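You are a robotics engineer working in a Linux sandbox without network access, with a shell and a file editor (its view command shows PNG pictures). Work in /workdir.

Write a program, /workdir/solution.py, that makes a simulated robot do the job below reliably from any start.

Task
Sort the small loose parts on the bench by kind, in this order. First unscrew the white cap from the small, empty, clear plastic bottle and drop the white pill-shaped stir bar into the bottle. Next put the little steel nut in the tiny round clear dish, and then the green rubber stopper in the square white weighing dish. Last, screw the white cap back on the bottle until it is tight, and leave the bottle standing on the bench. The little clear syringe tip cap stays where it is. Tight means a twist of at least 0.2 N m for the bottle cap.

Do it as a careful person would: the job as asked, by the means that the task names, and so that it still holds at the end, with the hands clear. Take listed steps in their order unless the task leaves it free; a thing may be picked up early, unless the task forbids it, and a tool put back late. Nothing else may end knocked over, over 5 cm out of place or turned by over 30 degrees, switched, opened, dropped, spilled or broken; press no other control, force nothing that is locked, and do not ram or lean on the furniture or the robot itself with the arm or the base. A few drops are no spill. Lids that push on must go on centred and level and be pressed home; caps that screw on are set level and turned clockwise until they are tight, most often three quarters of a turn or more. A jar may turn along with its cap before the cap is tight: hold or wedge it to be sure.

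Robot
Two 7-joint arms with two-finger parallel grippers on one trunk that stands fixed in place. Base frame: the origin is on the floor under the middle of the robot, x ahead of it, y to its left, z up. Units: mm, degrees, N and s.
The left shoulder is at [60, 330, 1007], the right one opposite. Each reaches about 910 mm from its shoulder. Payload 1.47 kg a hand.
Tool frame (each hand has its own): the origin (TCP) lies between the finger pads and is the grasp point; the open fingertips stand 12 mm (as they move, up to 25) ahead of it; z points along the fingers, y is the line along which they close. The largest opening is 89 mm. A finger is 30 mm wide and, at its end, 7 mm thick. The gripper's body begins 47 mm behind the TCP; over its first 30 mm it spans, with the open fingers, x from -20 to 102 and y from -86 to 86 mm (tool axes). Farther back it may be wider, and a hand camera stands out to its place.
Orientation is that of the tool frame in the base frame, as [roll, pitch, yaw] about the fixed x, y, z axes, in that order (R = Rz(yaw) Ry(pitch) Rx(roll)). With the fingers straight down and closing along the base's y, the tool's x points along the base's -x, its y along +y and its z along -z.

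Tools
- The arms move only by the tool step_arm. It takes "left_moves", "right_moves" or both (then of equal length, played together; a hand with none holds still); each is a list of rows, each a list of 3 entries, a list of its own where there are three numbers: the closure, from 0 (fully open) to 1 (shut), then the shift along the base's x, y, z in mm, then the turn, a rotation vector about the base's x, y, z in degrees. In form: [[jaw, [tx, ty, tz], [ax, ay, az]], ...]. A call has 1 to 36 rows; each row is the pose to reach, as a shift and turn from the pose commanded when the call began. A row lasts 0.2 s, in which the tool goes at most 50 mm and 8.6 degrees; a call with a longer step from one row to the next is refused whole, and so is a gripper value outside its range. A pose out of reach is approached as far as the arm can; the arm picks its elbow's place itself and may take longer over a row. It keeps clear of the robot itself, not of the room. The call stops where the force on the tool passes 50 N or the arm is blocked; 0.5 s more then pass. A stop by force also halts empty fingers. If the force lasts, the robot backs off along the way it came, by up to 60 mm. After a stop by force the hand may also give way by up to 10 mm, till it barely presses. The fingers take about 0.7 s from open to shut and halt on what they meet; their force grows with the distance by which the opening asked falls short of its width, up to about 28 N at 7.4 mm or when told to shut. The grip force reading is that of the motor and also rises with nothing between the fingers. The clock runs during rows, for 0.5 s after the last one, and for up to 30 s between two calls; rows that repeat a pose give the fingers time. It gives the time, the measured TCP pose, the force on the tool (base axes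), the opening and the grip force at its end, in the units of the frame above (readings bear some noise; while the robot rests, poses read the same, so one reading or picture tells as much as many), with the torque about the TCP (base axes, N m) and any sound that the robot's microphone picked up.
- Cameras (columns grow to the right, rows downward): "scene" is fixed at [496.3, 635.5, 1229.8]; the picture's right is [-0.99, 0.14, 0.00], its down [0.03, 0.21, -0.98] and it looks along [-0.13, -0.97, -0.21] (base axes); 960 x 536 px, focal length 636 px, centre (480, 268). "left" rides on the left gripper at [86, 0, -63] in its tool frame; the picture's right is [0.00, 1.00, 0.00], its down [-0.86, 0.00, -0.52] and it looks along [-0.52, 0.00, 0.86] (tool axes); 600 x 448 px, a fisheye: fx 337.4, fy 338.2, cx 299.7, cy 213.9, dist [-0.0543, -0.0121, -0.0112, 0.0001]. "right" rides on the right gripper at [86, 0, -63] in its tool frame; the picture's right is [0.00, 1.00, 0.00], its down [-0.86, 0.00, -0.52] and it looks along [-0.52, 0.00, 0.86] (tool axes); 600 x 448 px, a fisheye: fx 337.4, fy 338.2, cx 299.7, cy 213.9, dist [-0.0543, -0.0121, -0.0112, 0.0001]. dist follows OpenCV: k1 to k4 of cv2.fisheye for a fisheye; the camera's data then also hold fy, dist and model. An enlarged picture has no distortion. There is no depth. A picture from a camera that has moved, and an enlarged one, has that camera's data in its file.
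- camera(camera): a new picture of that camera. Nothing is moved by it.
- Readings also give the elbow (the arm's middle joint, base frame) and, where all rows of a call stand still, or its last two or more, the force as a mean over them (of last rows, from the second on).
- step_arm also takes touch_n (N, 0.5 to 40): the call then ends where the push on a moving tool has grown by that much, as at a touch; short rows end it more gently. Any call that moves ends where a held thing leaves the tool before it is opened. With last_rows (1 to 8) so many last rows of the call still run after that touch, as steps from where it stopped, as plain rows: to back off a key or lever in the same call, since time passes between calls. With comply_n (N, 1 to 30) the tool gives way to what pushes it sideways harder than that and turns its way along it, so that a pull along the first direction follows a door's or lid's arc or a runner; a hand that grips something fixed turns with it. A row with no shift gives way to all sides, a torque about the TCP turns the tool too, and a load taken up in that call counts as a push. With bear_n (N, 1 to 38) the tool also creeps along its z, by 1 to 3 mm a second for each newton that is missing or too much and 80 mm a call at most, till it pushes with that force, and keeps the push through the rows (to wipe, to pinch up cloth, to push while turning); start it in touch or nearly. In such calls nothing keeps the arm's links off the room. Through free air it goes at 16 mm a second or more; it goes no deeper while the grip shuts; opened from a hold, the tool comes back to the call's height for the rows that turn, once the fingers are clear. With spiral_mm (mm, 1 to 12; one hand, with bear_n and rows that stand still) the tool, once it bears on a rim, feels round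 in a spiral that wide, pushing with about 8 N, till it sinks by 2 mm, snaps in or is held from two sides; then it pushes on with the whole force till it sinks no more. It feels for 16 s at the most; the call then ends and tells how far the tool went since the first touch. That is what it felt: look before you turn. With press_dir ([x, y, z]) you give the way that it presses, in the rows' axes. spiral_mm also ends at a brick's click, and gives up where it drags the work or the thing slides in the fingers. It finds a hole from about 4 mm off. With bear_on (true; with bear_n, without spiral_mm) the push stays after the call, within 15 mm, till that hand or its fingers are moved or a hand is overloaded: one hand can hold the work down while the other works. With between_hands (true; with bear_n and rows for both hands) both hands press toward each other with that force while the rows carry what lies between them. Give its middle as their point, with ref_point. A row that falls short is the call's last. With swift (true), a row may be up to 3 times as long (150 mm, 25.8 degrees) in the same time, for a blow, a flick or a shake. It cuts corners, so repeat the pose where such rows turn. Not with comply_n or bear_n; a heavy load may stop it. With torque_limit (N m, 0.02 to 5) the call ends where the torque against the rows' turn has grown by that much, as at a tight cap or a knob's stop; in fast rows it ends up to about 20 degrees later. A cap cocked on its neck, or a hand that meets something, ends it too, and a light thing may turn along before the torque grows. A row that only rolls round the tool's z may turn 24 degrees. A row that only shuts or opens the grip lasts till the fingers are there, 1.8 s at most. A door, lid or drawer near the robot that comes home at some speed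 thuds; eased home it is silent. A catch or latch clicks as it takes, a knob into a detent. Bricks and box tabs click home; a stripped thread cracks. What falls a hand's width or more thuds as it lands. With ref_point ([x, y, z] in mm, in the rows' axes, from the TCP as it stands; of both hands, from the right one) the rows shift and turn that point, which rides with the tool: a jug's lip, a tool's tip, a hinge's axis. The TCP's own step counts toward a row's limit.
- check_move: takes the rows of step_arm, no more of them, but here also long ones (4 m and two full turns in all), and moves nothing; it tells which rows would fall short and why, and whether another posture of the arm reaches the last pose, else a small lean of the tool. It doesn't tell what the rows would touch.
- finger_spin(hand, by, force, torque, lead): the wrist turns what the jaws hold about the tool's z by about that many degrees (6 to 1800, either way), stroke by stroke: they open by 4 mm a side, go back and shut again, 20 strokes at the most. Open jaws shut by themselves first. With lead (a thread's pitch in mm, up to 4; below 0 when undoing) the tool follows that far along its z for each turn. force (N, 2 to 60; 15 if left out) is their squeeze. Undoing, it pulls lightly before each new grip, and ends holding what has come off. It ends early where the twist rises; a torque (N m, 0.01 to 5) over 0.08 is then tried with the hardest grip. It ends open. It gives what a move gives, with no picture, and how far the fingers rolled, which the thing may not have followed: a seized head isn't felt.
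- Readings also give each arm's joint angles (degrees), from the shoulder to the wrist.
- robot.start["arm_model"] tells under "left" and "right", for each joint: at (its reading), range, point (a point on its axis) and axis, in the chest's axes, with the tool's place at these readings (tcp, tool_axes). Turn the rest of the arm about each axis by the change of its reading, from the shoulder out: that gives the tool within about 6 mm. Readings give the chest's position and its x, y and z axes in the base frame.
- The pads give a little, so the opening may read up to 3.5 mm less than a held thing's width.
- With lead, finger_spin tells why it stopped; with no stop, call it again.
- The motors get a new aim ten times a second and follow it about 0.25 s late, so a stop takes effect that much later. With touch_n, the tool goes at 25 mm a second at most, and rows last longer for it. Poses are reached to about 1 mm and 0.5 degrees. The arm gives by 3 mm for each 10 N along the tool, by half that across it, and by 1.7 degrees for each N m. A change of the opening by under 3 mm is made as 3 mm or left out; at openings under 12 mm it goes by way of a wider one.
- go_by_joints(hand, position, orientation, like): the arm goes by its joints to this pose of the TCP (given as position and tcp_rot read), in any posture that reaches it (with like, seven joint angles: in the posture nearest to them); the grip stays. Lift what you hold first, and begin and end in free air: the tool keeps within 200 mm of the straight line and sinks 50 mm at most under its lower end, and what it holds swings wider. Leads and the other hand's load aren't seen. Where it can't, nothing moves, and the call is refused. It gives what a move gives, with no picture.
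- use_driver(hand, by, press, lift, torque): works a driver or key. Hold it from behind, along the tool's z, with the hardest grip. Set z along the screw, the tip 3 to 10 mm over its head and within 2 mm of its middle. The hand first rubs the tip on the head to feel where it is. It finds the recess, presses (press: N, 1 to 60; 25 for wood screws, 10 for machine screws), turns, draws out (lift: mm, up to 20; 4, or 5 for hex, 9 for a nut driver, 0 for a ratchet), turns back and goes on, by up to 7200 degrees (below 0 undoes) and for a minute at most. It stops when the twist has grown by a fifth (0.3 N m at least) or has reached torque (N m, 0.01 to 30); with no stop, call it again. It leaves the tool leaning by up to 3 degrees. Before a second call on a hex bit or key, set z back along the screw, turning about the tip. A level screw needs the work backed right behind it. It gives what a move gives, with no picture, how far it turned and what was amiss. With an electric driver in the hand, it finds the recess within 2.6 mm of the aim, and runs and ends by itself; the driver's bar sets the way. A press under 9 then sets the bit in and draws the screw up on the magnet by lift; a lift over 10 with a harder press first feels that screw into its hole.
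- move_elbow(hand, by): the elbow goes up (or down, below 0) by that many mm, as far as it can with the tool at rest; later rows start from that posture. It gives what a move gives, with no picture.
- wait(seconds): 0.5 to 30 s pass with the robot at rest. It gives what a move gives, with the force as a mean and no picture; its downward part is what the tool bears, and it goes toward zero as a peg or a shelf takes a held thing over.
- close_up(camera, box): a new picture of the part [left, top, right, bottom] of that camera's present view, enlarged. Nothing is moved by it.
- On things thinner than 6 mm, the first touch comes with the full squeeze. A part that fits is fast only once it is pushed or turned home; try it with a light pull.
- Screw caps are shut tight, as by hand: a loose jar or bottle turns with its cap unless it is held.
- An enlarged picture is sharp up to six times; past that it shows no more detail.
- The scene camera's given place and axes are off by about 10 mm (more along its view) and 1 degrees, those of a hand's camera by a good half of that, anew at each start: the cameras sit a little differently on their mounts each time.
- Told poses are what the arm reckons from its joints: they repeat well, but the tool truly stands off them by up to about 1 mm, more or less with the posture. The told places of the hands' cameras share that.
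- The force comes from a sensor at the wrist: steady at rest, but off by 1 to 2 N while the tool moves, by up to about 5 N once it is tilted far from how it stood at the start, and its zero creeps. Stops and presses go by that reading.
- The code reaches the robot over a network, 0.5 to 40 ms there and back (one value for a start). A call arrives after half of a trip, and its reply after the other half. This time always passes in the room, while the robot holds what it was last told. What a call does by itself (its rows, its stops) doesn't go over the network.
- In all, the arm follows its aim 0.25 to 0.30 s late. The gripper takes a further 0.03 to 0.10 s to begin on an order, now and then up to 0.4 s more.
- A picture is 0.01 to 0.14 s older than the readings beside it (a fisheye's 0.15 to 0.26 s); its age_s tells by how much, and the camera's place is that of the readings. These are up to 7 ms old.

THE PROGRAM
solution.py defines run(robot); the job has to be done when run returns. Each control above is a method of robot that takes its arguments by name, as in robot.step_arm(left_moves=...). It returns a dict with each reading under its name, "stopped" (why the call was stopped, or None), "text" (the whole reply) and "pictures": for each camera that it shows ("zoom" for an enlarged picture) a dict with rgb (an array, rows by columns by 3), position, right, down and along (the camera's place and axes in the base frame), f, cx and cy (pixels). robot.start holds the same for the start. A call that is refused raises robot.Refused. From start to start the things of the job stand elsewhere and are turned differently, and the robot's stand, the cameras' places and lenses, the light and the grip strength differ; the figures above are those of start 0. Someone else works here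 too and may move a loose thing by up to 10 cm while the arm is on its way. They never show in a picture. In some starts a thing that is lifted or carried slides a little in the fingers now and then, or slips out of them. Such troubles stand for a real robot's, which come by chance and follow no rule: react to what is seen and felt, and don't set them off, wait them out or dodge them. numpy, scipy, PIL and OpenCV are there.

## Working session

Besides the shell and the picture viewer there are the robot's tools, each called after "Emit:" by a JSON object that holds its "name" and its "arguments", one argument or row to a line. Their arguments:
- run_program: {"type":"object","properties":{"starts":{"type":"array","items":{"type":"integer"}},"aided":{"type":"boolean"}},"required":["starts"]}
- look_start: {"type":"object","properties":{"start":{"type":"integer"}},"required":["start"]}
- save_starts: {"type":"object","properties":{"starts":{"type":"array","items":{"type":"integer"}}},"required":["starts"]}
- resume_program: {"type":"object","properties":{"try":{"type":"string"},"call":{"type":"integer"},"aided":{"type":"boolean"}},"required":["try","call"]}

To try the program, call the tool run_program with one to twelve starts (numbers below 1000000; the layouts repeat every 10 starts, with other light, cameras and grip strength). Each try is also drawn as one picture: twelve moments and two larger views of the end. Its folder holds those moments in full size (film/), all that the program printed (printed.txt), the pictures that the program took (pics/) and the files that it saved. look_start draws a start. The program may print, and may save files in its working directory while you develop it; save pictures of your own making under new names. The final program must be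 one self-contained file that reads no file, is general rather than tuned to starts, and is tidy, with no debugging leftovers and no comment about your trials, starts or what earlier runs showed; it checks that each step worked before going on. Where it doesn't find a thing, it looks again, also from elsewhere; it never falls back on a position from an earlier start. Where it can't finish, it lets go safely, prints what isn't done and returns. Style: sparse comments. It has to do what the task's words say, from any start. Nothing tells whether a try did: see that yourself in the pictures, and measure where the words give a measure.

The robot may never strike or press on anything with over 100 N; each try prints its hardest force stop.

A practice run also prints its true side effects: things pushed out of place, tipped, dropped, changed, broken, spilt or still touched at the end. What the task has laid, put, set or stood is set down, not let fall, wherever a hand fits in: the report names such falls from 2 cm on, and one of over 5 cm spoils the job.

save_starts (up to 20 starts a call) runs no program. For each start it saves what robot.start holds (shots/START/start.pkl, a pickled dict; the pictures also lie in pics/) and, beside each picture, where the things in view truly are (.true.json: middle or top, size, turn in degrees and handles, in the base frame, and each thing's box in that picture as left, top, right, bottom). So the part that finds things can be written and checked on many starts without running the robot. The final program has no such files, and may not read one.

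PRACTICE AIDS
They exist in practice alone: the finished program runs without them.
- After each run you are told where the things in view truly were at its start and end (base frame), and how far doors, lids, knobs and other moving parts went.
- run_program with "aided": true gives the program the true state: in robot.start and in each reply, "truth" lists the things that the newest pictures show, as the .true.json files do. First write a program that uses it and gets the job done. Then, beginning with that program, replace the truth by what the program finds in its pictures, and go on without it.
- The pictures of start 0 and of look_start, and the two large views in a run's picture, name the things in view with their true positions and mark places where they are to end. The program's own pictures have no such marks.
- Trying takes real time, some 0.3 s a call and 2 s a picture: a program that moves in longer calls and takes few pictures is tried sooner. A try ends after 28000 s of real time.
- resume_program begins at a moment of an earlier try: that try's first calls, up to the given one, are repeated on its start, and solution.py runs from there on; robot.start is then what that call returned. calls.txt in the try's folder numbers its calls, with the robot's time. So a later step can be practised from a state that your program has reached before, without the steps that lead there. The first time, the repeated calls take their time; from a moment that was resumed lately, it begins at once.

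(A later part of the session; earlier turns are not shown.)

```bash
cd /workdir && ls && wc -l src/*.py && cat src/a_head.py src/b_hand.py
```

```text
base0.py
build.sh
dg.py
dr.py
ds.py
geo.py
k2.py
kin.py
lv.py
mont.py
pics
runs
shots
solution.py
src
src_v1
src_v2
start0
sub.py
t1.py
t10.py
t11.py
t12.py
t13.py
t14.py
t15.py
t16.py
t2.py
t3.py
t4.py
t5.py
t6.py
t7.py
t8.py
t9.py
tr.py
v
   74 src/a_head.py
  136 src/b_hand.py
  106 src/c_view.py
  201 src/d_find.py
   62 src/e_map.py
  174 src/f_plan.py
  505 src/g_job.py
   73 src/x_mech.py
   27 src/x_nut.py
   33 src/x_recap.py
   25 src/x_stress.py
   16 src/x_survey.py
  101 src/z_debug.py
 1533 total
"""Sorts the loose parts on the bench: stir bar into the bottle, nut and stopper into their dishes."""
from collections import namedtuple
from contextlib import suppress
from functools import partial
from itertools import product

import cv2
import numpy as np
from scipy import ndimage
from scipy.spatial.transform import Rotation

BENCH = 900.0
TRAVEL = 160.0  # fingertips over the bench between places
TIP = 25.0
FULL_GAP = 89.0
RIM = 109.0
WRIST_BACK, WRIST_REACH = 205.0, 695.0
CAMERA_PLACE = np.array([86.0, 0.0, -63.0])
CAMERA_AXES = np.column_stack([[0, 1, 0], [-0.8559, 0, -0.5171], [-0.5171, 0, 0.8559]])
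UP = np.array([0.0, 0.0, 1.0])

Pose = namedtuple("Pose", "position axes")


class Retry(Exception):
    """A step went wrong and can be begun again."""


class Failed(Exception):
    """The job cannot be finished."""


def unit(degrees):
    return np.array([np.cos(np.radians(degrees)), np.sin(np.radians(degrees))])


def bearing(v):
    return float(np.degrees(np.arctan2(v[1], v[0])))


def wrap(degrees, period=360.0):
    return (degrees + period / 2) % period - period / 2


def apart(a, b):
    return float(np.linalg.norm(np.asarray(a)[:2] - np.asarray(b)[:2]))


def at(xy, z):
    return np.array([xy[0], xy[1], z], float)


def turn(rotvec):
    return Rotation.from_rotvec(rotvec, degrees=True).as_matrix()


def attitude(azimuth, lean=(0.0, 0.0)):
    """Tool axes with the camera towards `azimuth` and the fingers swung from straight down by `lean` (degrees, in x and y)."""
    x = at(unit(azimuth), 0)
    return turn([lean[1], -lean[0], 0]) @ np.column_stack([x, np.cross(-UP, x), -UP])


def azimuth_and_lean(axes):
    z = axes[:, 2]
    lean = unit(bearing(z)) * np.degrees(np.arctan2(np.hypot(z[0], z[1]), -z[2]))
    return bearing(turn([-lean[1], lean[0], 0]) @ axes[:, 0]), lean


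def raised(pose, by):
    return Pose(pose.position + by * UP, pose.axes)


def tips_of(pose):
    return pose.position + TIP * pose.axes[:, 2]


class Hand:
    """One arm with its camera, moved in absolute poses."""

    def __init__(self, robot, state, name):
        self.robot, self.state, self.name = robot, state, name
        self.side = 1 if name == "left" else -1
        self.shoulder = np.array([60.0, 330.0 * self.side, 1007.0])
        self.home = Pose(np.array([380.0, 400, 1150] if name == "left" else [330.0, -500, 1180]), attitude(-90 * self.side))
        lens = robot.start["pictures"][name]
        self.focal, self.centre, self.size = lens["f"], np.array([lens["cx"], lens["cy"]]), np.array(lens["rgb"].shape[1::-1])
        self.camera_offset = np.zeros(3)
        self.jaw = 1 - self.gap / FULL_GAP
        self.load = None
        self.aim = self.pose

    def read(self, key):
        return self.state[f"{self.name}_{key}"]

    @property
    def pose(self):
        return Pose(np.array(self.read("position"), float), Rotation.from_euler("xyz", self.read("tcp_rot"), degrees=True).as_matrix())

    @property
    def azimuth(self):
        return azimuth_and_lean(self.aim.axes)[0]

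    @property
    def gap(self):
        return self.read("finger_gap")

    @property
    def twist(self):
        return self.read("torque")[2]

    @property
    def parked(self):
        return apart(self.aim.position, self.home.position) < 5

    @property
    def dropped(self):
        return bool(self.load) and self.gap < 0.5 * self.load.width

    def outward(self, xy):
        return bearing(np.asarray(xy)[:2] - self.shoulder[:2])

    def reaches(self, pose):
        return np.linalg.norm(pose.position - WRIST_BACK * pose.axes[:, 2] - self.shoulder) <= WRIST_REACH

    def hover(self, xy, height, azimuth):
        """The fingertips over a place, leaning no more than the reach demands."""
        for lean in range(0, 62, 2):
            axes = attitude(azimuth, lean * unit(self.outward(xy)))
            pose = Pose(at(xy, BENCH + height) - TIP * axes[:, 2], axes)
            if self.reaches(pose):
                break
        return pose

    def path(self, *poses, step=45.0):
        """Straight moves through the poses; the wrist turns the way that keeps it off its stop."""
        start, (az0, lean0) = self.aim.position, azimuth_and_lean(self.aim.axes)
        wound = self.side * self.read("joint angles")[6]
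        wound += wrap(az0 - self.outward(start) - wound)
        rows = []
        for end, axes in poses:
            az1, lean1 = azimuth_and_lean(axes)
            spin = wrap(az1 - az0)
            after = wound + spin - wrap(self.outward(end) - self.outward(start))
            if abs(spin) > 10:
                spin, after = spin + wrap(after) - after, wrap(after)
            shift, swing = np.linalg.norm(end - start), np.linalg.norm(lean1 - lean0)
            rolls_only = shift < 0.01 and np.linalg.norm([lean0, lean1]) < 0.01
            n = int(np.ceil(max(1, shift / step, (abs(spin) + swing) / (20.0 if rolls_only else 8.2))))
            rows += [Pose(start + (end - start) * k, attitude(az0 + spin * k, lean0 + (lean1 - lean0) * k)) for k in np.arange(1, n + 1) / n]
            start, az0, lean0, wound = end, az1, lean1, after
        return rows

    def rows(self, poses):
        return [[float(self.jaw), (p - self.aim.position).tolist(), Rotation.from_matrix(r @ self.aim.axes.T).as_rotvec(degrees=True).tolist()]
                for p, r in poses]

    def feel(self, *poses, gap=None, step=45.0, settle=0, **options):
        """Moves; returns why it was stopped, or None."""
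        if gap is not None:
            self.jaw = 1 - gap / FULL_GAP
        rows = self.path(*poses, step=step)
        return play({self: rows + rows[-1:] * settle}, **options)

    def move(self, *poses, **options):
        if self.feel(*poses, **options):
            raise Retry(f"the {self.name} hand met something")
        if np.linalg.norm(self.pose.position - poses[-1].position) > 6:
            raise Retry(f"the {self.name} hand fell short")

    def set_gap(self, gap):
        if gap:
            self.load = None
        self.feel(self.aim, gap=gap, settle=1)

    def change_posture(self, pose, like):
        orientation = Rotation.from_matrix(pose.axes).as_euler("xyz", degrees=True).tolist()
        self.state.update(self.robot.go_by_joints(hand=self.name, position=pose.position.tolist(), orientation=orientation, like=list(like)))
        self.aim = self.pose

    def picture(self, centre, half):
        half = min(half, self.size.min() / 2)
        centre = np.clip(centre, half, self.size - half)
        reply = self.robot.close_up(camera=self.name, box=[int(v) for v in (*(centre - half), *(centre + half))])
        return View(reply["pictures"]["zoom"], self.gap, self.camera_offset)

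    def look(self, point, half):
        """An enlarged picture that shows `half` mm to each side of the point."""
        ray = CAMERA_AXES.T @ (self.aim.axes.T @ (point - self.aim.position) - CAMERA_PLACE - self.camera_offset)
        angle = np.arctan2(np.hypot(ray[0], ray[1]), ray[2])
        self.robot.wait(seconds=0.5)  # pictures are older than the readings
        return self.picture(self.centre + self.focal * angle * unit(bearing(ray)), self.focal * np.arctan2(half, np.linalg.norm(ray)))


def play(paths, **options):
    """Runs the hands' paths side by side; returns why they were stopped, or None."""
    length = max(len(p) for p in paths.values())
    paths = {hand: p + p[-1:] * (length - len(p)) for hand, p in paths.items()}
    for part in np.array_split(np.arange(length), int(np.ceil(length / 30))):
        moves = {f"{hand.name}_moves": hand.rows([p[k] for k in part]) for hand, p in paths.items()}
        reply = next(iter(paths)).robot.step_arm(**moves, **options)
        for hand, p in paths.items():
            hand.state.update(reply)
            as_asked = not reply["stopped"] and "bear_n" not in options and np.linalg.norm(p[part[-1]].position - hand.pose.position) < 4
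            hand.aim = p[part[-1]] if as_asked else hand.pose
        for hand in paths:
            if hand.dropped:
                raise Retry(f"the {hand.load.kind} slipped out")
        if reply["stopped"]:
            return reply["stopped"]
    return None
```

```bash
cd /workdir && cat src/f_plan.py src/g_job.py
```

```text
def block(x, y, z):
    axes = [np.linspace(low, high, int((high - low) / 13) + 2) for low, high in (x, y, z)]
    return np.stack(np.meshgrid(*axes), -1).reshape(-1, 3)


def hand_points(gap):
    """Points over the gripper, its camera and the wrist, in tool axes."""
    tip, inner, knuckle = fingertip(gap), gap / 2, np.interp(gap, [0, 33, 89], [60, 68, 88])
    finger = np.concatenate([block((-15, 15), (inner, inner + 7), (tip - 11, tip)), block((-15, 15), (inner, inner + 13), (tip - 40, tip - 11)),
                             block((-15, 15), (inner + 13, knuckle), (-50, -36))])
    wrist = [at(42 * unit(a), z) for a in range(0, 360, 40) for z in range(-280, -140, 25)]
    return np.concatenate([finger, finger * [1, -1, 1], block((-26, 36), (-51, 51), (-60, -47)), block((-26, 36), (-51, 51), (-140, -100)),
                           block((40, 114), (-13, 13), (-75, -62)), block((-59, -33), (-18, 18), (-117, -77)), wrist])


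# Upright cylinders (radius, height) that each thing fills.
BULK = {"capped": [(31, 82), (17, 112)], "bottle": [(31, 82), (12, 109)], "cap": [(17, 21)], "bar": [(10, 8)], "nut": [(6, 5)],
        "dish": [(22, 7)], "stopper": [(16, 36)], "tray": [(48, 26)]}

# middle, tips: heights of the grasp point and the fingertips; offsets: where along the tool's x the thing may lie;
# roll: the most sideways lean; pitches: the leans to choose from.
PITCHES, FLIP = range(-20, 33, 4), -28
Grip = namedtuple("Grip", "middle tips opening widths offsets roll pitches", defaults=((0,), 12, PITCHES))
GRIPS = {
    ("bar", "lying"): Grip(4, 0, 24, (6, 10), (-12,), 9),
    ("nut", "upright"): Grip(2.5, 0, 26, (3, 14), (0, -7, 7, -11, 11), 3),
    ("stopper", "upright"): Grip(30, 20, 44, (18, 29)),
    ("stopper", "inverted"): Grip(28, 17, 42, (12, 29)),
    ("stopper", "lying"): Grip(12, 3, 44, (12, 29)),
    ("cap", "upright"): Grip(14, 6, 50, (30, 35), (0,), 0),
    ("cap", "inverted"): Grip(14, 1.5, 50, (30, 35), (-2,), 0, (FLIP,)),
    ("cap", "lying"): Grip(16.5, 1.5, 50, (30, 35), (-6,), 0, (FLIP, 0, 16)),
}

# middle, up, along: the thing's grasp point and axes in the tool frame; under: how far it reaches below that point;
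# level: it was taken standing upright, with the fingers straight down.
Load = namedtuple("Load", "kind width middle up along under level")
Plan = namedtuple("Plan", "cost pose")


def least_height(axes, opening, floor):
    """The TCP's height at which the lowest corner of the fingers is `floor` over the bench."""
    return BENCH + floor + np.abs(axes[2]) @ [15, opening / 2 + 7, TIP]


def flips(axes):
    """Whether a grip leans so far back that what it holds can be set down a quarter turn over."""
    return axes[2, 0] < -0.45


class Bench:
    """What is believed to stand where, and the poses that keep clear of it."""

    def __init__(self):
        self.things, self.clutter, self.lane, self.misses = {}, None, [], []

    def room(self, points, ignore=()):
        """Distance from each point to the nearest thing."""
        room = self.clutter.room(points)
        bulks = [(seen, *b, 26 * (kind == "tray")) for kind, seen in self.things.items() if kind not in ignore for b in BULK[kind]]
        for seen, radius, height, flat in bulks + self.lane:
            local = np.abs((points[..., :2] - seen.xy) @ np.column_stack([unit(seen.turn), unit(seen.turn + 90)]))
            outside = np.linalg.norm(np.maximum(0, local - flat), axis=-1) + 1.38 * flat - radius
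            beside = np.maximum(outside, flat - local.max(-1))
            room = np.minimum(room, np.hypot(np.maximum(0, beside), np.maximum(0, points[..., 2] - BENCH - height)))
        return room

    def hides(self, point, eye, kind):
        return self.room(np.linspace(point, eye, 40)[1:20], [kind, "stopper"]).min() < 1

    def distance(self, kind, other):
        return apart(self.things[kind].xy, self.things[other].xy) if {kind, other} <= set(self.things) else np.inf

    def crowding(self, pose, points, ignore):
        """0 for a pose with room to spare, over 1 for one that may touch; heights are upper bounds, so low points weigh more."""
        placed = pose.position + points @ pose.axes.T
        tight = np.maximum(0, 1 - self.room(placed, ignore) / 22) ** 2
        return tight.max() + tight @ np.interp(placed[:, 2] - BENCH, [20, 60], [0.06, 0.01])

    def carry_height(self, hand, *stations):
        """The least height of the fingertips at which the load passes these (place, azimuth) with room to spare."""
        bottom = hand.load.middle - hand.load.under * hand.load.up
        points = np.vstack([hand_points(hand.gap), bottom])
        for height in max(0, bottom[2] - TIP) + np.array([48, 85]):
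            poses = [hand.hover(xy, height, azimuth) for xy, azimuth in stations]
            way = hand.path(*poses, step=12)[len(hand.path(poses[0], step=12)) - 1:]
            if min(self.room(position + points @ axes.T).min() for position, axes in way) > 14:
                return height
        return TRAVEL

    def best_pose(self, hand, xy, opening, ignore, attitudes, plans_for):
        """The easiest and roomiest plan in reach; `attitudes` holds (azimuth, pitch, roll), `plans_for` takes tool axes."""
        outward, points, options = hand.outward(xy), hand_points(opening), []
        for azimuth, pitch, roll in attitudes:
            lean, inward = pitch * unit(azimuth) + roll * unit(azimuth + 90), abs(wrap(azimuth - outward))
            if inward < 158 and lean @ unit(outward) > -13:
                effort = 0.006 * abs(pitch) + 0.004 * max(0, -pitch) + 0.004 * abs(roll) ** 2 + 0.02 * abs(roll)
                effort += 0.0004 * abs(wrap(azimuth - hand.azimuth)) + 0.0006 * max(0, inward - 90) + 0.3 * (inward > 145)
                options.append((effort, azimuth, lean))
        best = Plan(np.inf, None)
        for effort, azimuth, lean in sorted(options, key=lambda option: option[0]):
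            if effort > best.cost:
                break
            for price, pose in plans_for(attitude(azimuth, lean)):
                if effort + price < best.cost and hand.reaches(pose):
                    best = min(best, Plan(effort + price + self.crowding(pose, points, ignore), pose), key=lambda plan: plan.cost)
        return best

    def grasp(self, hand, kind, near=None):
        """The pose to grip the thing from, with about the azimuth `near` if that is given."""
        seen = self.things[kind]
        grip = GRIPS[kind, seen.pose]

        def plans_for(axes):
            azimuth, height = azimuth_and_lean(axes)[0], least_height(axes, grip.opening, grip.tips)
            price = 0.5 * sum(abs(wrap(azimuth - miss)) < 25 for miss in self.misses)
            if kind == "cap" and seen.pose == "lying":
                price += 0.9 * (not flips(axes)) + 0.4 * (abs(wrap(azimuth - seen.turn)) > 90)
            elif kind == "cap":
                price += 0.6 * (axes[2, 2] > -0.999)
            for x in grip.offsets:
                depth = (BENCH + grip.middle - height - x * axes[2, 0]) / axes[2, 2]
                shallow = max(0, depth - TIP + 0.7 * (grip.middle - grip.tips))
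                pose = Pose(at(seen.xy - (axes @ [x, 0, depth])[:2], height), axes)
                if depth <= TIP:
                    yield Plan(price + 0.3 * shallow + 0.005 * abs(x - grip.offsets[0]), pose)

        if seen.pose == "lying":
            azimuths = [a for a in (seen.turn, seen.turn + 180) if near is None or abs(wrap(a - near)) < 90]
        else:
            azimuths = range(0, 360, 10) if near is None else [near]
        attitudes = product(azimuths, grip.pitches, range(-grip.roll, grip.roll + 1, 3))
        ignore = [kind, "dish"] if self.distance(kind, "dish") < 22 else [kind]
        return self.best_pose(hand, seen.xy, grip.opening, ignore, attitudes, plans_for)

    def release(self, hand, xy, floor, tips, ignore, near=None):
        """The pose that stands the load on a floor of that height, as far as the fingertips' least height allows."""
        load = hand.load

        def plans_for(axes):
            middle, tilt = axes @ load.middle, np.degrees(np.arccos(min(1, axes[2] @ load.up)))
            height = max(least_height(axes, load.width + 9, tips), BENCH + floor + load.under - middle[2])
            yield Plan((0.1 if load.kind in ("cap", "stopper") else 0.003) * tilt, Pose(at(xy - middle[:2], height), axes))

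        level = np.degrees(np.arctan2(load.up[0], -load.up[2]))
        azimuths = range(0, 360, 10) if near is None else [near]
        if load.kind == "cap" and not load.level:
            azimuths = hand.outward(xy) + np.array([-95, -85, -70, 70, 85, 95])
        attitudes = product(azimuths, [level, *PITCHES], range(-12, 13, 3))
        return self.best_pose(hand, xy, load.width + 14, ignore, attitudes, plans_for)

    def free_spot(self, near, hands, ignore=(), room=62):
        """Bare bench close to `near` that the hands reach from straight above."""
        places = Grid([self.clutter.front + 55, -450], [750, 450], 10.0).points().reshape(-1, 2)
        reach = np.max([np.linalg.norm(places - hand.shoulder[:2], axis=1) for hand in hands], axis=0)
        low, high = (self.room(np.column_stack([places, np.full(len(places), BENCH + h)]), ignore) for h in (4, 70))
        cost = 4 * np.maximum(0, room - low) + 3 * np.maximum(0, room + 23 - high) + 0.5 * np.linalg.norm(places - near, axis=1)
        return places[np.argmin(cost + 0.25 * reach + 1000 * (reach > 635))]

    def hold_poses(self, holder, turner, kind):
        """Poses for holding the bottle from the side, the roomiest first."""
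        xy, points, plans = self.things[kind].xy, hand_points(FULL_GAP), []
        for swing in (*range(15, 61, 5), *range(-45, -14, 5)):
            heading = holder.outward(xy) + swing
            if abs(wrap(heading - turner.outward(xy))) < 110:
                pose = hold_pose(xy, heading)
                plans.append(Plan(self.crowding(pose, points, [kind]) + 0.003 * abs(abs(swing) - 32) + 0.15 * (swing < 0), pose))
        return [plan.pose for plan in sorted(plans, key=lambda plan: plan.cost)]


def hold_pose(xy, heading):
    return Pose(at(xy - 8 * unit(heading), BENCH + 54), attitude(heading, 80 * unit(heading)))


# The least score at which a sighting counts, and the height to look at.
SURE = {"capped": (0.36, 100), "bottle": (0.34, 95), "cap": (0.36, 15), "bar": (0.44, 4), "nut": (0.38, 4), "dish": (0.38, 5),
        "tray": (0.54, 26), "stopper": (0.5, 20)}
# Heights of the floor and of the fingertips when letting go, and the radius that counts as inside.
TARGETS = {"dish": (1, 8.5, 15.5), "tray": (4, 8, 30), None: (0, 1, 0)}
FAR_LOOKS = [(520, 350, 300), (555, 210, 300), (520, 70, 300)]
NEAR_LOOKS = [(480, y, 210) for y in (440, 300, 160, 20)] + [(620, y, 210) for y in (20, 160, 300, 440)]
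HOLD_JOINTS = {True: (50, 30, 12, 105, -125, 55, 140), False: (30, 36, -12, 104, 140, 61, -150)}
UPRIGHT_JOINTS = (20, -15, 0, 105, 0, 90, -90)
UPRIGHT_PLACES = [(400, 200, 1170), (430, 120, 1200), (400, 260, 1200)]
CAP_GRIP = BENCH + 122
STROKE = 60
TIGHT = 0.33


class Job:
    def __init__(self, robot):
        self.robot, state = robot, dict(robot.start)
        self.hands = self.left, self.right = [Hand(robot, state, name) for name in ("left", "right")]
        self.bench, self.leads = Bench(), {}
        self.things = self.bench.things
        self.heading = None  # of the left hand while it lies sideways for the bottle
        self.view, self.just_found, self.retrying = None, None, False

    # Looking

    def sweep(self, looks, calibrate=False):
        """Both cameras look straight down on the bench, each from several places."""
        views, fingers = [], {hand: [] for hand in self.hands}
        for x, y, height in looks:
            goals = {hand: Pose(np.array([x, y - 420.0 * (hand is self.right), BENCH + height]), attitude(0, (25, 0))) for hand in self.hands}
            play({hand: hand.path(goal) + [goal] * 4 for hand, goal in goals.items()})
            for hand in self.hands:
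                views.append(hand.picture(hand.centre - [0, 0.055 * hand.focal], 0.47 * hand.focal))
                if calibrate:
                    fingers[hand].append(hand.picture(hand.centre + [0, 0.1 * hand.focal], 0.6 * hand.focal))
        if calibrate:
            for hand in self.hands:
                hand.camera_offset += camera_offset(fingers[hand])
        return views

    def survey(self):
        play({hand: hand.path(Pose(np.array([380.0, 380.0 * hand.side, 1220]), hand.aim.axes), hand.home) for hand in self.hands})
        views = self.sweep(FAR_LOOKS, calibrate=True)
        clutter = Clutter(views)
        for kind in ("capped", "bar", "nut", "dish", "stopper", "tray"):
            self.leads[kind] = leads_in(views, kind, clutter, tumbled=False)
            if self.leads[kind] and self.leads[kind][0].score > SURE[kind][0] / 2:
                self.things[kind] = self.leads[kind].pop(0)
                clutter.forget(self.things[kind].xy, BULK[kind][0][0] * 1.3 + 10)
        self.bench.clutter = clutter

    def sight(self, hand, kind, half, around=None):
        """Looks for the thing near where it should be; returns how far from there it is, or None."""
        before = self.things.get(kind, Sighting(0, around))
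        expected = before.xy if around is None else around
        least, height = SURE[kind]
        half += BULK[kind][0][0]
        self.view = hand.look(at(expected, BENCH + height), half)

        def merit(seen):
            likely = apart(seen.xy, expected) < 8 and kind in self.things
            hidden = self.bench.hides(at(seen.xy, BENCH + height), self.view.eye, kind)
            return seen.score + 0.08 * likely - 0.1 * hidden - self.bench.clutter.doubt(seen.xy, kind)

        best = max(sightings(self.view, expected, half + 20, np.clip(half / 220, 0.4, 0.6), kind), key=merit, default=None)
        if best is None or merit(best) < least:
            return None
        self.things[kind] = best._replace(turn=before.turn + wrap(best.turn - before.turn, 180))
        return apart(best.xy, expected)

    def watch(self, hand, xy, height, swing=0):
        """Brings the camera itself straight over the place, as nearly as the arm reaches."""
        azimuth = hand.outward(xy) + swing
        axes = attitude(azimuth, 25 * unit(azimuth))
        pose = Pose(at(xy, BENCH + height) - axes @ CAMERA_PLACE, axes)
        while not hand.reaches(pose):
            pose = Pose(pose.position - at(10 * unit(hand.outward(xy)), 0), axes)
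        self.travel(hand, pose)

    def spot(self, kind, xy, height, half, swing=0):
        """Looks down on the place with the hand that is busy anyway, or else the nearer one."""
        hand = min(self.hands, key=lambda hand: apart(xy, hand.shoulder) - 300 * bool(hand.load) + 60 * hand.parked)
        self.watch(hand, xy, height, swing)
        return self.sight(hand, kind, half, xy) is not None

    def search(self, kind):
        """Looks from higher up and from other sides, then at the other likely places, then over the whole bench."""
< truncated lines 265-364 >
...ray") < 35
            if hand.aim.position[2] > pose.position[2] + 3 + 7 * on_dish:
                raise Retry(f"the fingers landed on something beside the {kind}")
            if abs(pose.axes[2, 1]) > 0.03:
                hand.feel(raised(hand.aim, 1), gap=grip.widths[1] + 3, settle=2)
                hand.feel(raised(hand.aim, -6), touch_n=2)
            hand.move(raised(hand.aim, 0.4))
        hand.set_gap(0)
        if not grip.widths[0] < hand.gap < grip.widths[1]:
            raise Retry(f"the fingers missed the {kind}")
        position, axes = hand.aim
        middle = axes.T @ (at(seen.xy, BENCH + grip.middle) - position) * [1, 0, 1]
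        up, under = (at(unit(hand.azimuth), 0), 16.5 if seen.pose == "inverted" else 10.5) if flips(axes) else (UP, grip.middle)
        level = seen.pose == "upright" and axes[2, 2] < -0.999
        hand.load = Load(kind, hand.gap, middle, axes.T @ up, axes.T @ at(unit(seen.turn), 0), under, level)
        self.bench.misses = []
        del self.things[kind]

    def set_down(self, hand, target, xy=None):
        """Lowers the load into a dish or onto the bench, and lets go."""
        load, (floor, tips, _) = hand.load, TARGETS[target]

        def plan(near):
            return self.bench.release(hand, self.things[target].xy if target else xy, floor, tips, [target], near)

        if target:
            pose = self.approach(hand, target, plan)
        elif pose := plan(None).pose:
            self.travel(hand, raised(pose, 70))
        else:
            raise Retry(f"no room for the {load.kind}")
        hand.move(raised(pose, min(60, hand.aim.position[2] - pose.position[2])), raised(pose, 18), step=35)
        hand.feel(raised(pose, max(-4, least_height(pose.axes, load.width + 9, tips) - pose.position[2])), touch_n=2)
        if hand.aim.position[2] > pose.position[2] + 12:
            raise Retry(f"something is in the way of the {load.kind}")
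        xy = (hand.aim.position + hand.aim.axes @ load.middle)[:2]
        self.things[load.kind] = Sighting(1, xy, hand.azimuth, "lying" if load.kind == "bar" else "upright")
        hand.set_gap(max(load.width + 9, 20))
        hand.move(raised(hand.aim, 12), raised(hand.aim, 65), step=12)

    def lay_aside(self, hand, *others):
        """Sets the load down on bare bench, where the other hands reach it too."""
        room = 120 if hand.load.kind == "cap" and not hand.load.level else 62
        self.set_down(hand, None, self.bench.free_spot(tips_of(hand.aim)[:2], [hand, *others], room=room))

    def recover(self):
        """Opens and lifts the hands after a mishap, and notes where a lost load may lie."""
        for hand in (self.right, self.left):
            if hand.dropped:
                self.things[hand.load.kind] = Sighting(0, tips_of(hand.aim)[:2])
                hand.load = None
            if hand is self.left and self.heading is not None:
                continue
            if not hand.load and hand.jaw == 1:
                hand.set_gap(max(hand.gap + 9, 24))
            if tips_of(hand.aim)[2] < BENCH + TRAVEL - 5:
                hand.feel(raised(hand.aim, 30), hand.hover(tips_of(hand.aim), TRAVEL, hand.azimuth), step=25)

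    def attempt(self, step, tries=8):
        for number in range(tries):
            try:
                self.retrying = number > 0
                if self.retrying:
                    self.recover()
                return step()
            except (Retry, self.robot.Refused) as mishap:
                print(f"{mishap}; trying again")
        raise Failed("too many tries")

    # The parts

    def carrier(self, kind, target):
        """The hand that holds the thing already, or else the one best placed to fetch it."""
        for hand in self.hands:
            if hand.load and hand.load.kind == kind:
                return hand
        self.locate(kind)
        hand = min(self.hands, key=lambda hand: self.bench.grasp(hand, kind).cost + self.strain(hand, kind, target))
        self.pick(hand, kind)
        return hand

    def strain(self, hand, kind, target):
        """How hard it is for the hand to bring the thing to the target; from 2 on it cannot."""
        if kind == "cap":
            return 3.0 * (hand is self.left)
        distance = apart(self.things[target].xy, hand.shoulder)
        return 2.0 if distance > (830 if target == "bottle" else 775) else max(0, distance - 620) / 400

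    def fetch(self, kind, target):
        """Returns a hand that holds the thing as the target needs it, by way of the bench if it has to change hands or be righted."""
        self.locate(target)
        for _ in range(6):
            hand = self.carrier(kind, target)
            if self.strain(hand, kind, target) < 2 and (kind != "cap" or hand.load.level):
                return hand
            self.let_go_of_bottle()
            self.lay_aside(hand, *([self.right] if kind == "cap" else self.hands))
        raise Failed(f"the {kind} cannot be brought to the {target}")

    def lies_in(self, kind, target):
        """Looks straight down on both and tells whether the one is in the other."""
        for name in (kind, target):
            if not (self.known(name) and self.spot(name, self.things[name].xy, 280, 45)):
                self.search(name)
        return self.bench.distance(kind, target) < TARGETS[target][2]

    def put(self, kind, target):
        if self.retrying and not any(hand.load for hand in self.hands) and self.lies_in(kind, target):
            return
        self.set_down(self.fetch(kind, target), target)
        if not self.lies_in(kind, target):
            raise Retry(f"the {kind} is not in the {target}")

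    def drop_bar(self):
        hand = self.fetch("bar", "bottle")
        self.watch(hand, self.things["bottle"].xy, 280)
        self.confirm(hand, "bottle", 50)
        xy, watching, empty = self.things["bottle"].xy, hand.aim, self.view
        along = hand.load.along * -np.sign(hand.load.along[0])
        heading = hand.outward(xy)
        axes = attitude(heading, np.clip(65 - np.degrees(np.arcsin(along[2])), 45, 80) * unit(heading))
        in_neck = Pose(at(xy, BENCH + RIM + 0.5) - axes @ (hand.load.middle + 8 * along), axes)
        hand.move(raised(in_neck, 45), raised(in_neck, 16))
        hand.feel(in_neck, touch_n=2)
        if hand.aim.position[2] > in_neck.position[2] + 4:
            hand.move(raised(hand.aim, 60))
            self.lay_aside(hand)
            raise Retry("the bar met the rim")
        hand.set_gap(22)
        hand.move(raised(hand.aim, 50), watching)
        moved = self.sight(hand, "bottle", 50)
        if moved is not None and moved < 5 and has_changed(empty, self.view, xy):
            return
        if moved is None:
            self.search("bottle")
        if self.spot("bar", xy, 340, 190) and self.bench.distance("bar", "bottle") > 33:
            raise Retry("the bar fell beside the bottle")
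        self.things.pop("bar", None)

    # The cap

    def hold_bottle(self, kind):
        """The left hand comes down beside the bottle, lying nearly flat, and grips its body."""
        left = self.left
        if self.bench.lane:
            return
        self.let_go_of_bottle()
        self.locate(kind)
        self.travel(left, left.hover((tips_of(left.aim)[:2] + [400, 150]) / 2, 230, -60), gap=FULL_GAP)
        for pose in self.bench.hold_poses(left, self.right, kind):
            heading = azimuth_and_lean(pose.axes)[0]
            with suppress(self.robot.Refused):
                left.change_posture(raised(pose, 190), HOLD_JOINTS[wrap(heading - left.outward(pose.position)) > 0])
                self.heading = heading
                break
        else:
            raise Failed("the left hand cannot get at the bottle")
        left.move(raised(pose, 125))
        self.confirm(left, kind, 40)
        xy = self.things[kind].xy
        left.move(raised(hold_pose(xy, heading), 100))
        left.move(hold_pose(xy, heading), touch_n=5)
        left.set_gap(0)
        if not 55 < left.gap < 64:
            raise Retry("the left hand missed the bottle")
        if not self.right.reaches(Pose(at(xy, CAP_GRIP + 30), attitude(0))):
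            xy = self.bench.free_spot(xy, [self.right], [kind], 70)
            left.move(raised(left.aim, 45), raised(hold_pose(xy, heading), 45), step=20)
            left.feel(raised(hold_pose(xy, heading), -3), touch_n=2)
            self.things[kind] = Sighting(1, xy)
        self.bench.lane = [(Sighting(1, xy - back * unit(heading)), radius, height, 0)
                           for back, radius, height in ((40, 80, 75), (70, 30, 185), (110, 60, 120), (190, 55, 140), (270, 55, 160), (350, 60, 220))]

    def let_go_of_bottle(self):
        if self.heading is not None:
            self.park(self.right)
            self.bench.lane = []
            self.left.set_gap(FULL_GAP)
            self.left.feel(Pose(at(self.left.aim.position, BENCH + 244), self.left.aim.axes), step=30)
            for place in UPRIGHT_PLACES:
                with suppress(self.robot.Refused):
                    self.left.change_posture(Pose(np.array(place, float), attitude(-90)), UPRIGHT_JOINTS)
                    self.heading = None
                    return
            raise Retry("the left hand cannot turn upright")

    def over_bottle(self, kind, azimuth, gap=None):
        """Brings the right hand over the held bottle; returns the bottle's axis."""
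        held = self.things[kind]
        self.travel(self.right, self.right.hover(held.xy, TRAVEL + 15 * (kind == "bottle"), azimuth), gap=gap)
        moved = self.sight(self.right, kind, 12)
        if moved is None or moved > 7:
            self.things[kind] = held
        return self.things[kind].xy

    def regrip(self, xy, height, azimuth):
        right = self.right
        right.set_gap(44)
        right.move(Pose(at(xy, height), right.aim.axes), Pose(at(xy, height), attitude(azimuth)))
        right.set_gap(0)
        if not 30 < right.gap < 35:
            raise Retry("the fingers missed the cap")

    def take_cap_off(self):
        right = self.right
        self.hold_bottle("capped")
        first, last = self.heading - STROKE / 2, self.heading + STROKE / 2
        xy = self.over_bottle("capped", first, 48)
        right.move(Pose(at(xy, CAP_GRIP), attitude(first)), touch_n=4)
        for stroke in range(14):
            height = CAP_GRIP + 0.5 * min(stroke, 6)
            self.regrip(xy, height, first)
            right.move(Pose(at(xy, height + 0.5), attitude(last)))
            if stroke >= 5 and stroke % 2 and not right.feel(raised(right.aim, 24), touch_n=4) and right.gap > 30:
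                self.things["bottle"] = self.things.pop("capped", None) or self.things["bottle"]
                right.load = Load("cap", right.gap, np.array([0, 0, CAP_GRIP - BENCH - 105]), -UP, np.array([1.0, 0, 0]), 14, True)
                return
        raise Failed("the cap does not come off")

    def unscrew(self):
        if "bottle" not in self.things:
            self.take_cap_off()
        if self.right.load:
            self.lay_aside(self.right)
        self.let_go_of_bottle()
        self.locate("cap")

    def seat_cap(self):
        """Sets the cap on the neck; returns the place of their axis."""
        right = self.right
        self.hold_bottle("bottle")
        self.fetch("cap", "bottle")
        self.hold_bottle("bottle")
        axes, load = attitude(self.heading + STROKE / 2), right.load
        xy = self.over_bottle("bottle", self.heading + STROKE / 2) - (axes @ load.middle)[:2]
        seated = Pose(at(xy, BENCH + 94.5 + load.under + load.middle[2]), axes)

        def on_rim():
            return right.aim.position[2] > seated.position[2] + 9

        right.move(raised(seated, 28), step=20)
        right.feel(raised(seated, -3), touch_n=3)
        if on_rim():
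            right.feel(right.aim, settle=9, bear_n=8)
        if on_rim() and not right.feel(right.aim, settle=2, bear_n=6, spiral_mm=5):
            right.move(Pose(at(xy, right.aim.position[2]), axes))
        if on_rim():
            raise Retry("the cap does not sit on the neck")
        self.things["capped"] = self.things.pop("bottle")
        return (right.aim.position + axes @ load.middle)[:2]

    def tighten(self, last):
        """Turns on in small steps as far as this grip goes; tells whether the cap is tight."""
        right, slack = self.right, self.right.twist
        while wrap(right.azimuth - last) > 1:
            right.move(Pose(right.aim.position, attitude(right.azimuth - 2)), settle=1)
            if right.twist - slack > TIGHT:
                return True
        return False

    def screw_on(self):
        right = self.right
        if "capped" in self.things:
            self.take_cap_off()
        xy = self.seat_cap()
        first, last = self.heading + STROKE / 2, self.heading - STROKE / 2
        turned, snug, tight = 0, False, False
        while not tight:
            if turned > 700:
                raise Retry("the thread does not take")
            self.regrip(xy, CAP_GRIP + max(0, 2.5 - turned / 120), first)
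            if snug:
                tight = self.tighten(last)
            else:
                snug = bool(right.feel(Pose(right.aim.position, attitude(last)), bear_n=4, torque_limit=0.15))
            turned += wrap(first - right.azimuth)
        if turned < 150:
            raise Retry("the cap is cocked")
        right.set_gap(50)
        right.move(raised(right.aim, 30))
        self.let_go_of_bottle()
        if not self.spot("capped", self.things["capped"].xy, 300, 40):
            self.search("capped")

    def let_go_safely(self):
        with suppress(Retry, self.robot.Refused):
            self.recover()
        for hand in self.hands:
            with suppress(Failed):
                self.attempt(lambda hand=hand: hand.load and self.lay_aside(hand), 3)
        with suppress(Failed):
            self.attempt(self.withdraw, 3)

    def run(self):
        undone = {"look over the bench": self.survey,
                  "unscrew the cap": self.unscrew,
                  "drop the stir bar into the bottle": self.drop_bar,
                  "put the nut in the clear dish": partial(self.put, "nut", "dish"),
                  "put the stopper in the weighing dish": partial(self.put, "stopper", "tray"),
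                  "screw the cap back on": self.screw_on}
        for words, step in list(undone.items()):
            try:
                self.attempt(step)
                del undone[words]
            except Failed as reason:
                print(f"Could not {words}: {reason}.")
                self.let_go_safely()
                if step in (self.survey, self.unscrew):
                    break
        with suppress(Failed):
            self.attempt(self.withdraw, 3)
        print(f"Not done: {'; '.join(undone)}." if undone else "All done.")


def run(robot):
    Job(robot).run()
```

```bash
cd /workdir && sed -n 88,195p src/g_job.py
```

```text
    def search(self, kind):
        """Looks from higher up and from other sides, then at the other likely places, then over the whole bench."""
        self.let_go_of_bottle()
        last, self.just_found = self.things.pop(kind, None), kind
        if last and any(self.spot(kind, last.xy, *look) for look in ((280, 60), (340, 190), (280, 150, 100), (280, 150, -100))):
            return
        for looks in (None, FAR_LOOKS, NEAR_LOOKS):
            if looks:
                self.withdraw()
                self.leads[kind] = leads_in(self.sweep(looks), kind, self.bench.clutter)
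            while self.leads.get(kind):
                if self.spot(kind, self.leads[kind].pop(0).xy, 280, 60):
                    return
        raise Failed(f"the {kind} is nowhere to be seen")

    def known(self, kind):
        return kind in self.things and self.things[kind].score > 0

    def locate(self, kind):
        if not self.known(kind):
            self.search(kind)

    def confirm(self, hand, kind, half):
        """Checks that the thing is still in its place, unless it is hidden from here and was just seen from elsewhere."""
        moved, excused, self.just_found = self.sight(hand, kind, half), self.just_found == kind, None
        if moved is None and not excused:
            self.search(kind)
            raise Retry(f"the {kind} was not seen in its place")
        if moved and moved > 12:
            raise Retry(f"the {kind} has moved")

    # Moving

    def route(self, hand, goal, height=TRAVEL):
        """Up, across and down again; higher where the left hand's camera stands in the way."""
        if self.heading is not None:
            height = TRAVEL + 45
        ends = [end for end in (hand.aim, goal) if tips_of(end)[2] < BENCH + height - 5]
        return [hand.hover(tips_of(end), height, azimuth_and_lean(end.axes)[0]) for end in ends] + [goal]

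    def park(self, hand):
        if not hand.parked:
            hand.move(*self.route(hand, hand.home))

    def withdraw(self):
        self.let_go_of_bottle()
        for hand in self.hands:
            self.park(hand)

    def travel(self, hand, pose, height=TRAVEL, gap=None):
        if hand is self.left:
            self.let_go_of_bottle()
            self.park(self.right)
        elif self.heading is None:
            self.park(self.left)
        hand.move(*self.route(hand, pose, height), pose, gap=gap)

    def bring(self, hand, xy, azimuth):
        """Carries the load low, and stops a little short so that the camera sees the place."""
        here, there = (tips_of(hand.aim), hand.azimuth), (xy - 20 * unit(azimuth), azimuth)
        height = self.bench.carry_height(hand, there)
        self.travel(hand, hand.hover(there[0] if height < TRAVEL else xy, height, azimuth), self.bench.carry_height(hand, here, there))

    def approach(self, hand, kind, plan, gap=None):
        """Comes to rest over the planned pose and looks; returns that pose, corrected."""
        if plan(None).cost > 0.8 and self.heading is not None:
            self.let_go_of_bottle()
        for _ in range(3):
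            pose, before = plan(None).pose, self.things[kind]
            if pose is None:
                break
            azimuth = azimuth_and_lean(pose.axes)[0]
            if hand.load:
                self.bring(hand, before.xy, azimuth)
            else:
                self.travel(hand, hand.hover(before.xy, TRAVEL, azimuth), gap=gap)
            self.confirm(hand, kind, 110)
            same = self.things[kind].pose == before.pose and (before.pose != "lying" or abs(self.things[kind].turn - before.turn) < 40)
            if same and (pose := plan(azimuth).pose):
                return pose
        raise Retry(f"the {hand.name} hand finds no way to the {kind}")

    def pick(self, hand, kind):
        plan = partial(self.bench.grasp, hand, kind)
        pose = self.approach(hand, kind, plan, GRIPS[kind, self.things[kind].pose].opening)
        seen = self.things[kind]
        grip = GRIPS[kind, seen.pose]
        if kind != "cap" or seen.pose == "upright":
            hand.move(raised(pose, 50), touch_n=8)
            moved = self.sight(hand, kind, 30)
            if moved is None or self.things[kind].pose != seen.pose:
                self.things[kind] = seen
            elif moved > 12 or not (pose := plan(hand.azimuth).pose):
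                raise Retry(f"the {kind} has moved")
        seen = self.things[kind]
        hand.move(raised(pose, 35), gap=grip.opening, touch_n=8)
        self.bench.misses.append(hand.azimuth)
        if grip.tips:
            hand.move(pose, touch_n=3)
        else:
            hand.feel(raised(pose, -4), touch_n=2)
            on_dish = self.bench.distance(kind, "dish") < 24 or self.bench.distance(kind, "tray") < 35
            if hand.aim.position[2] > pose.position[2] + 3 + 7 * on_dish:
                raise Retry(f"the fingers landed on something beside the {kind}")
            if abs(pose.axes[2, 1]) > 0.03:
                hand.feel(raised(hand.aim, 1), gap=grip.widths[1] + 3, settle=2)
                hand.feel(raised(hand.aim, -6), touch_n=2)
```

```bash
cd /workdir && cat src/z_debug.py; ls runs | tail -15; sed -n 120,135p runs/*022*204*/calls.txt | cut -c1-400
```

```text
# ---------- development only ----------
import pickle, time, traceback, functools
_LOG, _TXT, _TR, _CTX, _JOB, _CNT = [], [], {}, [], [], {}
_FAULT = {}
_N = {'capped':'bottle cap','bottle':'plastic bottle','cap':'bottle cap','bar':'magnetic stir bar','nut':'steel nut','dish':'small clear dish','stopper':'rubber stopper','tray':'weighing dish'}
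class _Spy:
    def __init__(self, r): self._r, self.start, self.Refused, self.clock = r, r.start, r.Refused, 0; self.note(r.start)
    def note(self, rep):
        self.clock = rep.get('clock', self.clock)
        for t in rep.get('truth', []) or []:
            if t['name'] in _N.values() or t['name'] == 'syringe tip cap':
                o = _TR.get(t['name']); _TR[t['name']] = t
                if o and np.linalg.norm(np.subtract(o['centre'], t['centre'])) > 1.8: _TXT.append(f"        ~ {t['name']} {t['centre']} yaw {t['yaw']} tilt {t['tilt']}")
    def __getattr__(self, n):
        def f(**k):
            if n == 'step_arm' and _JOB:
                for hand in _JOB[0].hands:
                    rows = k.get(hand.name + '_moves')
                    if rows and hand.load and hand.pose.position[2] + max(r[1][2] for r in rows) > 965 and 'touch_n' not in k and len(rows) > 3 and rows[-1][1][2] > -20:
                        c = _CNT[hand.load.kind] = _CNT.get(hand.load.kind, 0) + 1
                        if c in _FAULT.get('drop', {}).get(hand.load.kind, ()) and ('set_down' in _CTX or 'over_bottle' in _CTX or _CTX[-1] == 'drop_bar'):
                            _TXT.append('!!! TEST drop ' + hand.load.kind)
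                            m = max(2, len(rows) * 2 // 3); j = max(0, 1 - (hand.gap + 10) / 89)
                            k[hand.name + '_moves'] = [[j if m - 2 <= i < m + 1 else r[0], r[1], r[2]] for i, r in enumerate((rows[:m] + [rows[m - 1]] * 5))]
                        elif c in _FAULT.get('drop', {}).get(hand.load.kind, ()): _CNT[hand.load.kind] -= 1
            rep = getattr(self._r, n)(**k)
            if n == 'wait': pass
            elif n == 'close_up':
                p = rep['pictures']['zoom']
                _LOG.append(dict({a: b for a, b in p.items() if a != 'rgb'}, png=cv2.imencode('.png', p['rgb'][..., ::-1])[1], h=k['camera'], gap=self.state[k['camera'] + '_finger_gap'], tag=_CTX[-1] if _CTX else '', ctx='/'.join(_CTX), clock=self.clock))
            else:
                for h in ('left', 'right'):
                    if h + '_moves' in k or k.get('hand') == h:
                        az, ln = azimuth_and_lean(Rotation.from_euler('xyz', rep[h + '_tcp_rot'], degrees=True).as_matrix())
                        ex = [l for l in rep['text'].split('\n') if l and not l.startswith(('left', 'right', 'chest', 'clock', 'stopped'))]
                        _TXT.append(f"    {self.n} t{rep['clock']} {n[:2]} {h[0]} {rep[h+'_position']} az{az:.0f} ln{np.linalg.norm(ln):.0f} g{rep[h+'_finger_gap']} F{rep[h+'_wrist_force']} Tz{rep[h+'_torque'][2]} {({a:b for a,b in k.items() if 'moves' not in a} or '') if n=='step_arm' else ''} {(rep['stopped'] or '')[:130]} {ex or ''}")
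            self.note(rep); self.n += 1
            for hand in _JOB[0].hands if _JOB and n == 'step_arm' else ():
                t = [t for t in rep.get('truth', []) if hand.load and t['name'] == _N[hand.load.kind]]
                if t and rep[hand.name + '_finger_gap'] > 2:
                    o = Rotation.from_euler('xyz', rep[hand.name + '_tcp_rot'], degrees=True).as_matrix().T @ (np.array(t[0]['centre']) - rep[hand.name + '_position'])
                    b = _CNT.setdefault(id(hand.load), [o, hand.load])
                    if np.linalg.norm(o - b[0]) > 1.9: _TXT.append(f'!!! SLID {hand.load.kind} {(o - b[0]).round(1)}'); b[0] = o
            if n == 'close_up': _LOG[-1]['truth'] = dict(_TR)
            return rep
        return f
    n = 1
def _wrap(name):
    f = getattr(Job, name)
    @functools.wraps(f)
    def g(self, *a, **k):
        lab = name + '(' + ','.join(x.name[0] if isinstance(x, Hand) else x for x in a if isinstance(x, (str, Hand))) + ')'
        if name not in ('sight', 'approach'): _TXT.append(lab)
        _CTX.append(name)
        if name in ('approach', 'hold_bottle'):
            q = a[-1] if name == 'hold_bottle' else a[1]
            if q in _FAULT.get('shift', ()) and q in self.things and ('shift', q) not in _CNT:
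                _CNT['shift', q] = 1; rs = np.random.RandomState(int(self.things[q].xy[0] * 100)); d = rs.uniform(50, 100) * unit(rs.uniform(0, 360))
                self.things[q] = self.things[q]._replace(xy=self.things[q].xy + d); _TXT.append(f'!!! TEST shift {q} {d.round()}')
        try:
            if name == 'sight': exp = self.things[a[1]].xy if len(a) < 4 else a[3]
            r = f(self, *a, **k)
            if name == 'sight':
                if a[1] == 'cap' and _FAULT.get('flip') and 'flip' not in _CNT and r is not None: self.things['cap'] = self.things['cap']._replace(pose='inverted')
                s = self.things.get(a[1]); t = _TR.get(_N[a[1]]); _LOG[-1].update(name=a[1], half=a[2], exp=exp, res=r, seen=tuple(s) if s else None, off=a[0].camera_offset)
                _TXT.append(f"  #{len(_LOG)-1} {lab} half {a[2]} -> " + ('NONE' if r is None else f"moved {r:.1f} score {s.score:.2f} {s.xy.round(1)} {s.pose} turn {s.turn:.0f}" + (f" err {(s.xy - t['centre'][:2]).round(1)}" if t else '')))
            if name == 'pick' and a[1] == 'cap': _CNT['flip'] = 1
            if name == 'survey':
                _TXT.append('  ' + ' '.join(f"{q}:{s.score:.2f}{s.xy.round()}/{self.leads[q][0].score if self.leads.get(q) else 0:.2f}" for q, s in self.things.items()) + f' front {self.bench.clutter.front} cam {self.left.camera_offset.round(1)} {self.right.camera_offset.round(1)}')
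            return r
        except Retry as e:
            if not getattr(e, 'seen', 0): e.seen = 1; _TXT.append(f'!!! {e}')
            raise
        finally: _CTX.pop()
    setattr(Job, name, g)
for _n in ('survey', 'sight', 'search', 'approach', 'pick', 'set_down', 'put', 'drop_bar', 'hold_bottle', 'over_bottle', 'unscrew', 'screw_on', 'recover', 'take_cap_off', 'seat_cap', 'tighten', 'let_go_safely'):
    if hasattr(Job, _n): _wrap(_n)
_ch = Bench.carry_height
def _c(self, hand, *st):
    h = _ch(self, hand, *st); xy, az = st[-1]
    if h > 80 + 20 * (hand.load.kind == 'stopper'):
        H = 85 if h == TRAVEL else 48; P = np.concatenate([p + hand_points(hand.gap) @ r.T for p, r in hand.path(hand.hover(st[0][0], H, st[0][1]), hand.hover(xy, H, az), step=12)[len(hand.path(hand.hover(st[0][0], H, st[0][1]), step=12)) - 1:]]); r = self.room(P)
        _TXT.append(f'  carry{len(st)} {h:.0f} blocked at {P[r.argmin()].round()} room {r.min():.0f}')
    return h
Bench.carry_height = _c
_hc = has_changed
def has_changed(*a):
    r = _hc(*a); _TXT.append(f'  has_changed {r}' if r else '!!! unchanged'); return r
_init = Job.__init__
def _i(self, robot): _init(self, robot); robot.state = self.left.state; _JOB.append(self)
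Job.__init__ = _i
_run = run
def run(robot):
    t0 = time.time()
    try: _run(_Spy(robot))
    except Exception as e: _TXT.append(traceback.format_exc()); print('EXC', repr(e)[:200])
    finally:
        _TXT.append(f'real {time.time()-t0:.0f}')
        open('trace.txt', 'w').write('\n'.join(_TXT) + '\n'); pickle.dump(dict(views=_LOG, truth=_TR), open('log.pkl', 'wb'))
021_start133
021_start135
021_start137
021_start138
022_start200
022_start201
022_start202
022_start203
022_start204
022_start205
022_start206
022_start207
022_start208
022_start209
023_start204
120 192.4 s wait
121 192.4 s close_up
122 193.7 s step_arm
123 195.3 s step_arm
124 196.5 s step_arm
125 198.4 s step_arm
126 199.5 s step_arm
127 200.3 s step_arm
128 201.1 s step_arm
129 201.8 s step_arm
130 202.6 s step_arm
131 203.3 s step_arm
132 204.1 s step_arm
133 204.8 s step_arm
134 205.6 s step_arm
135 206.3 s step_arm
```

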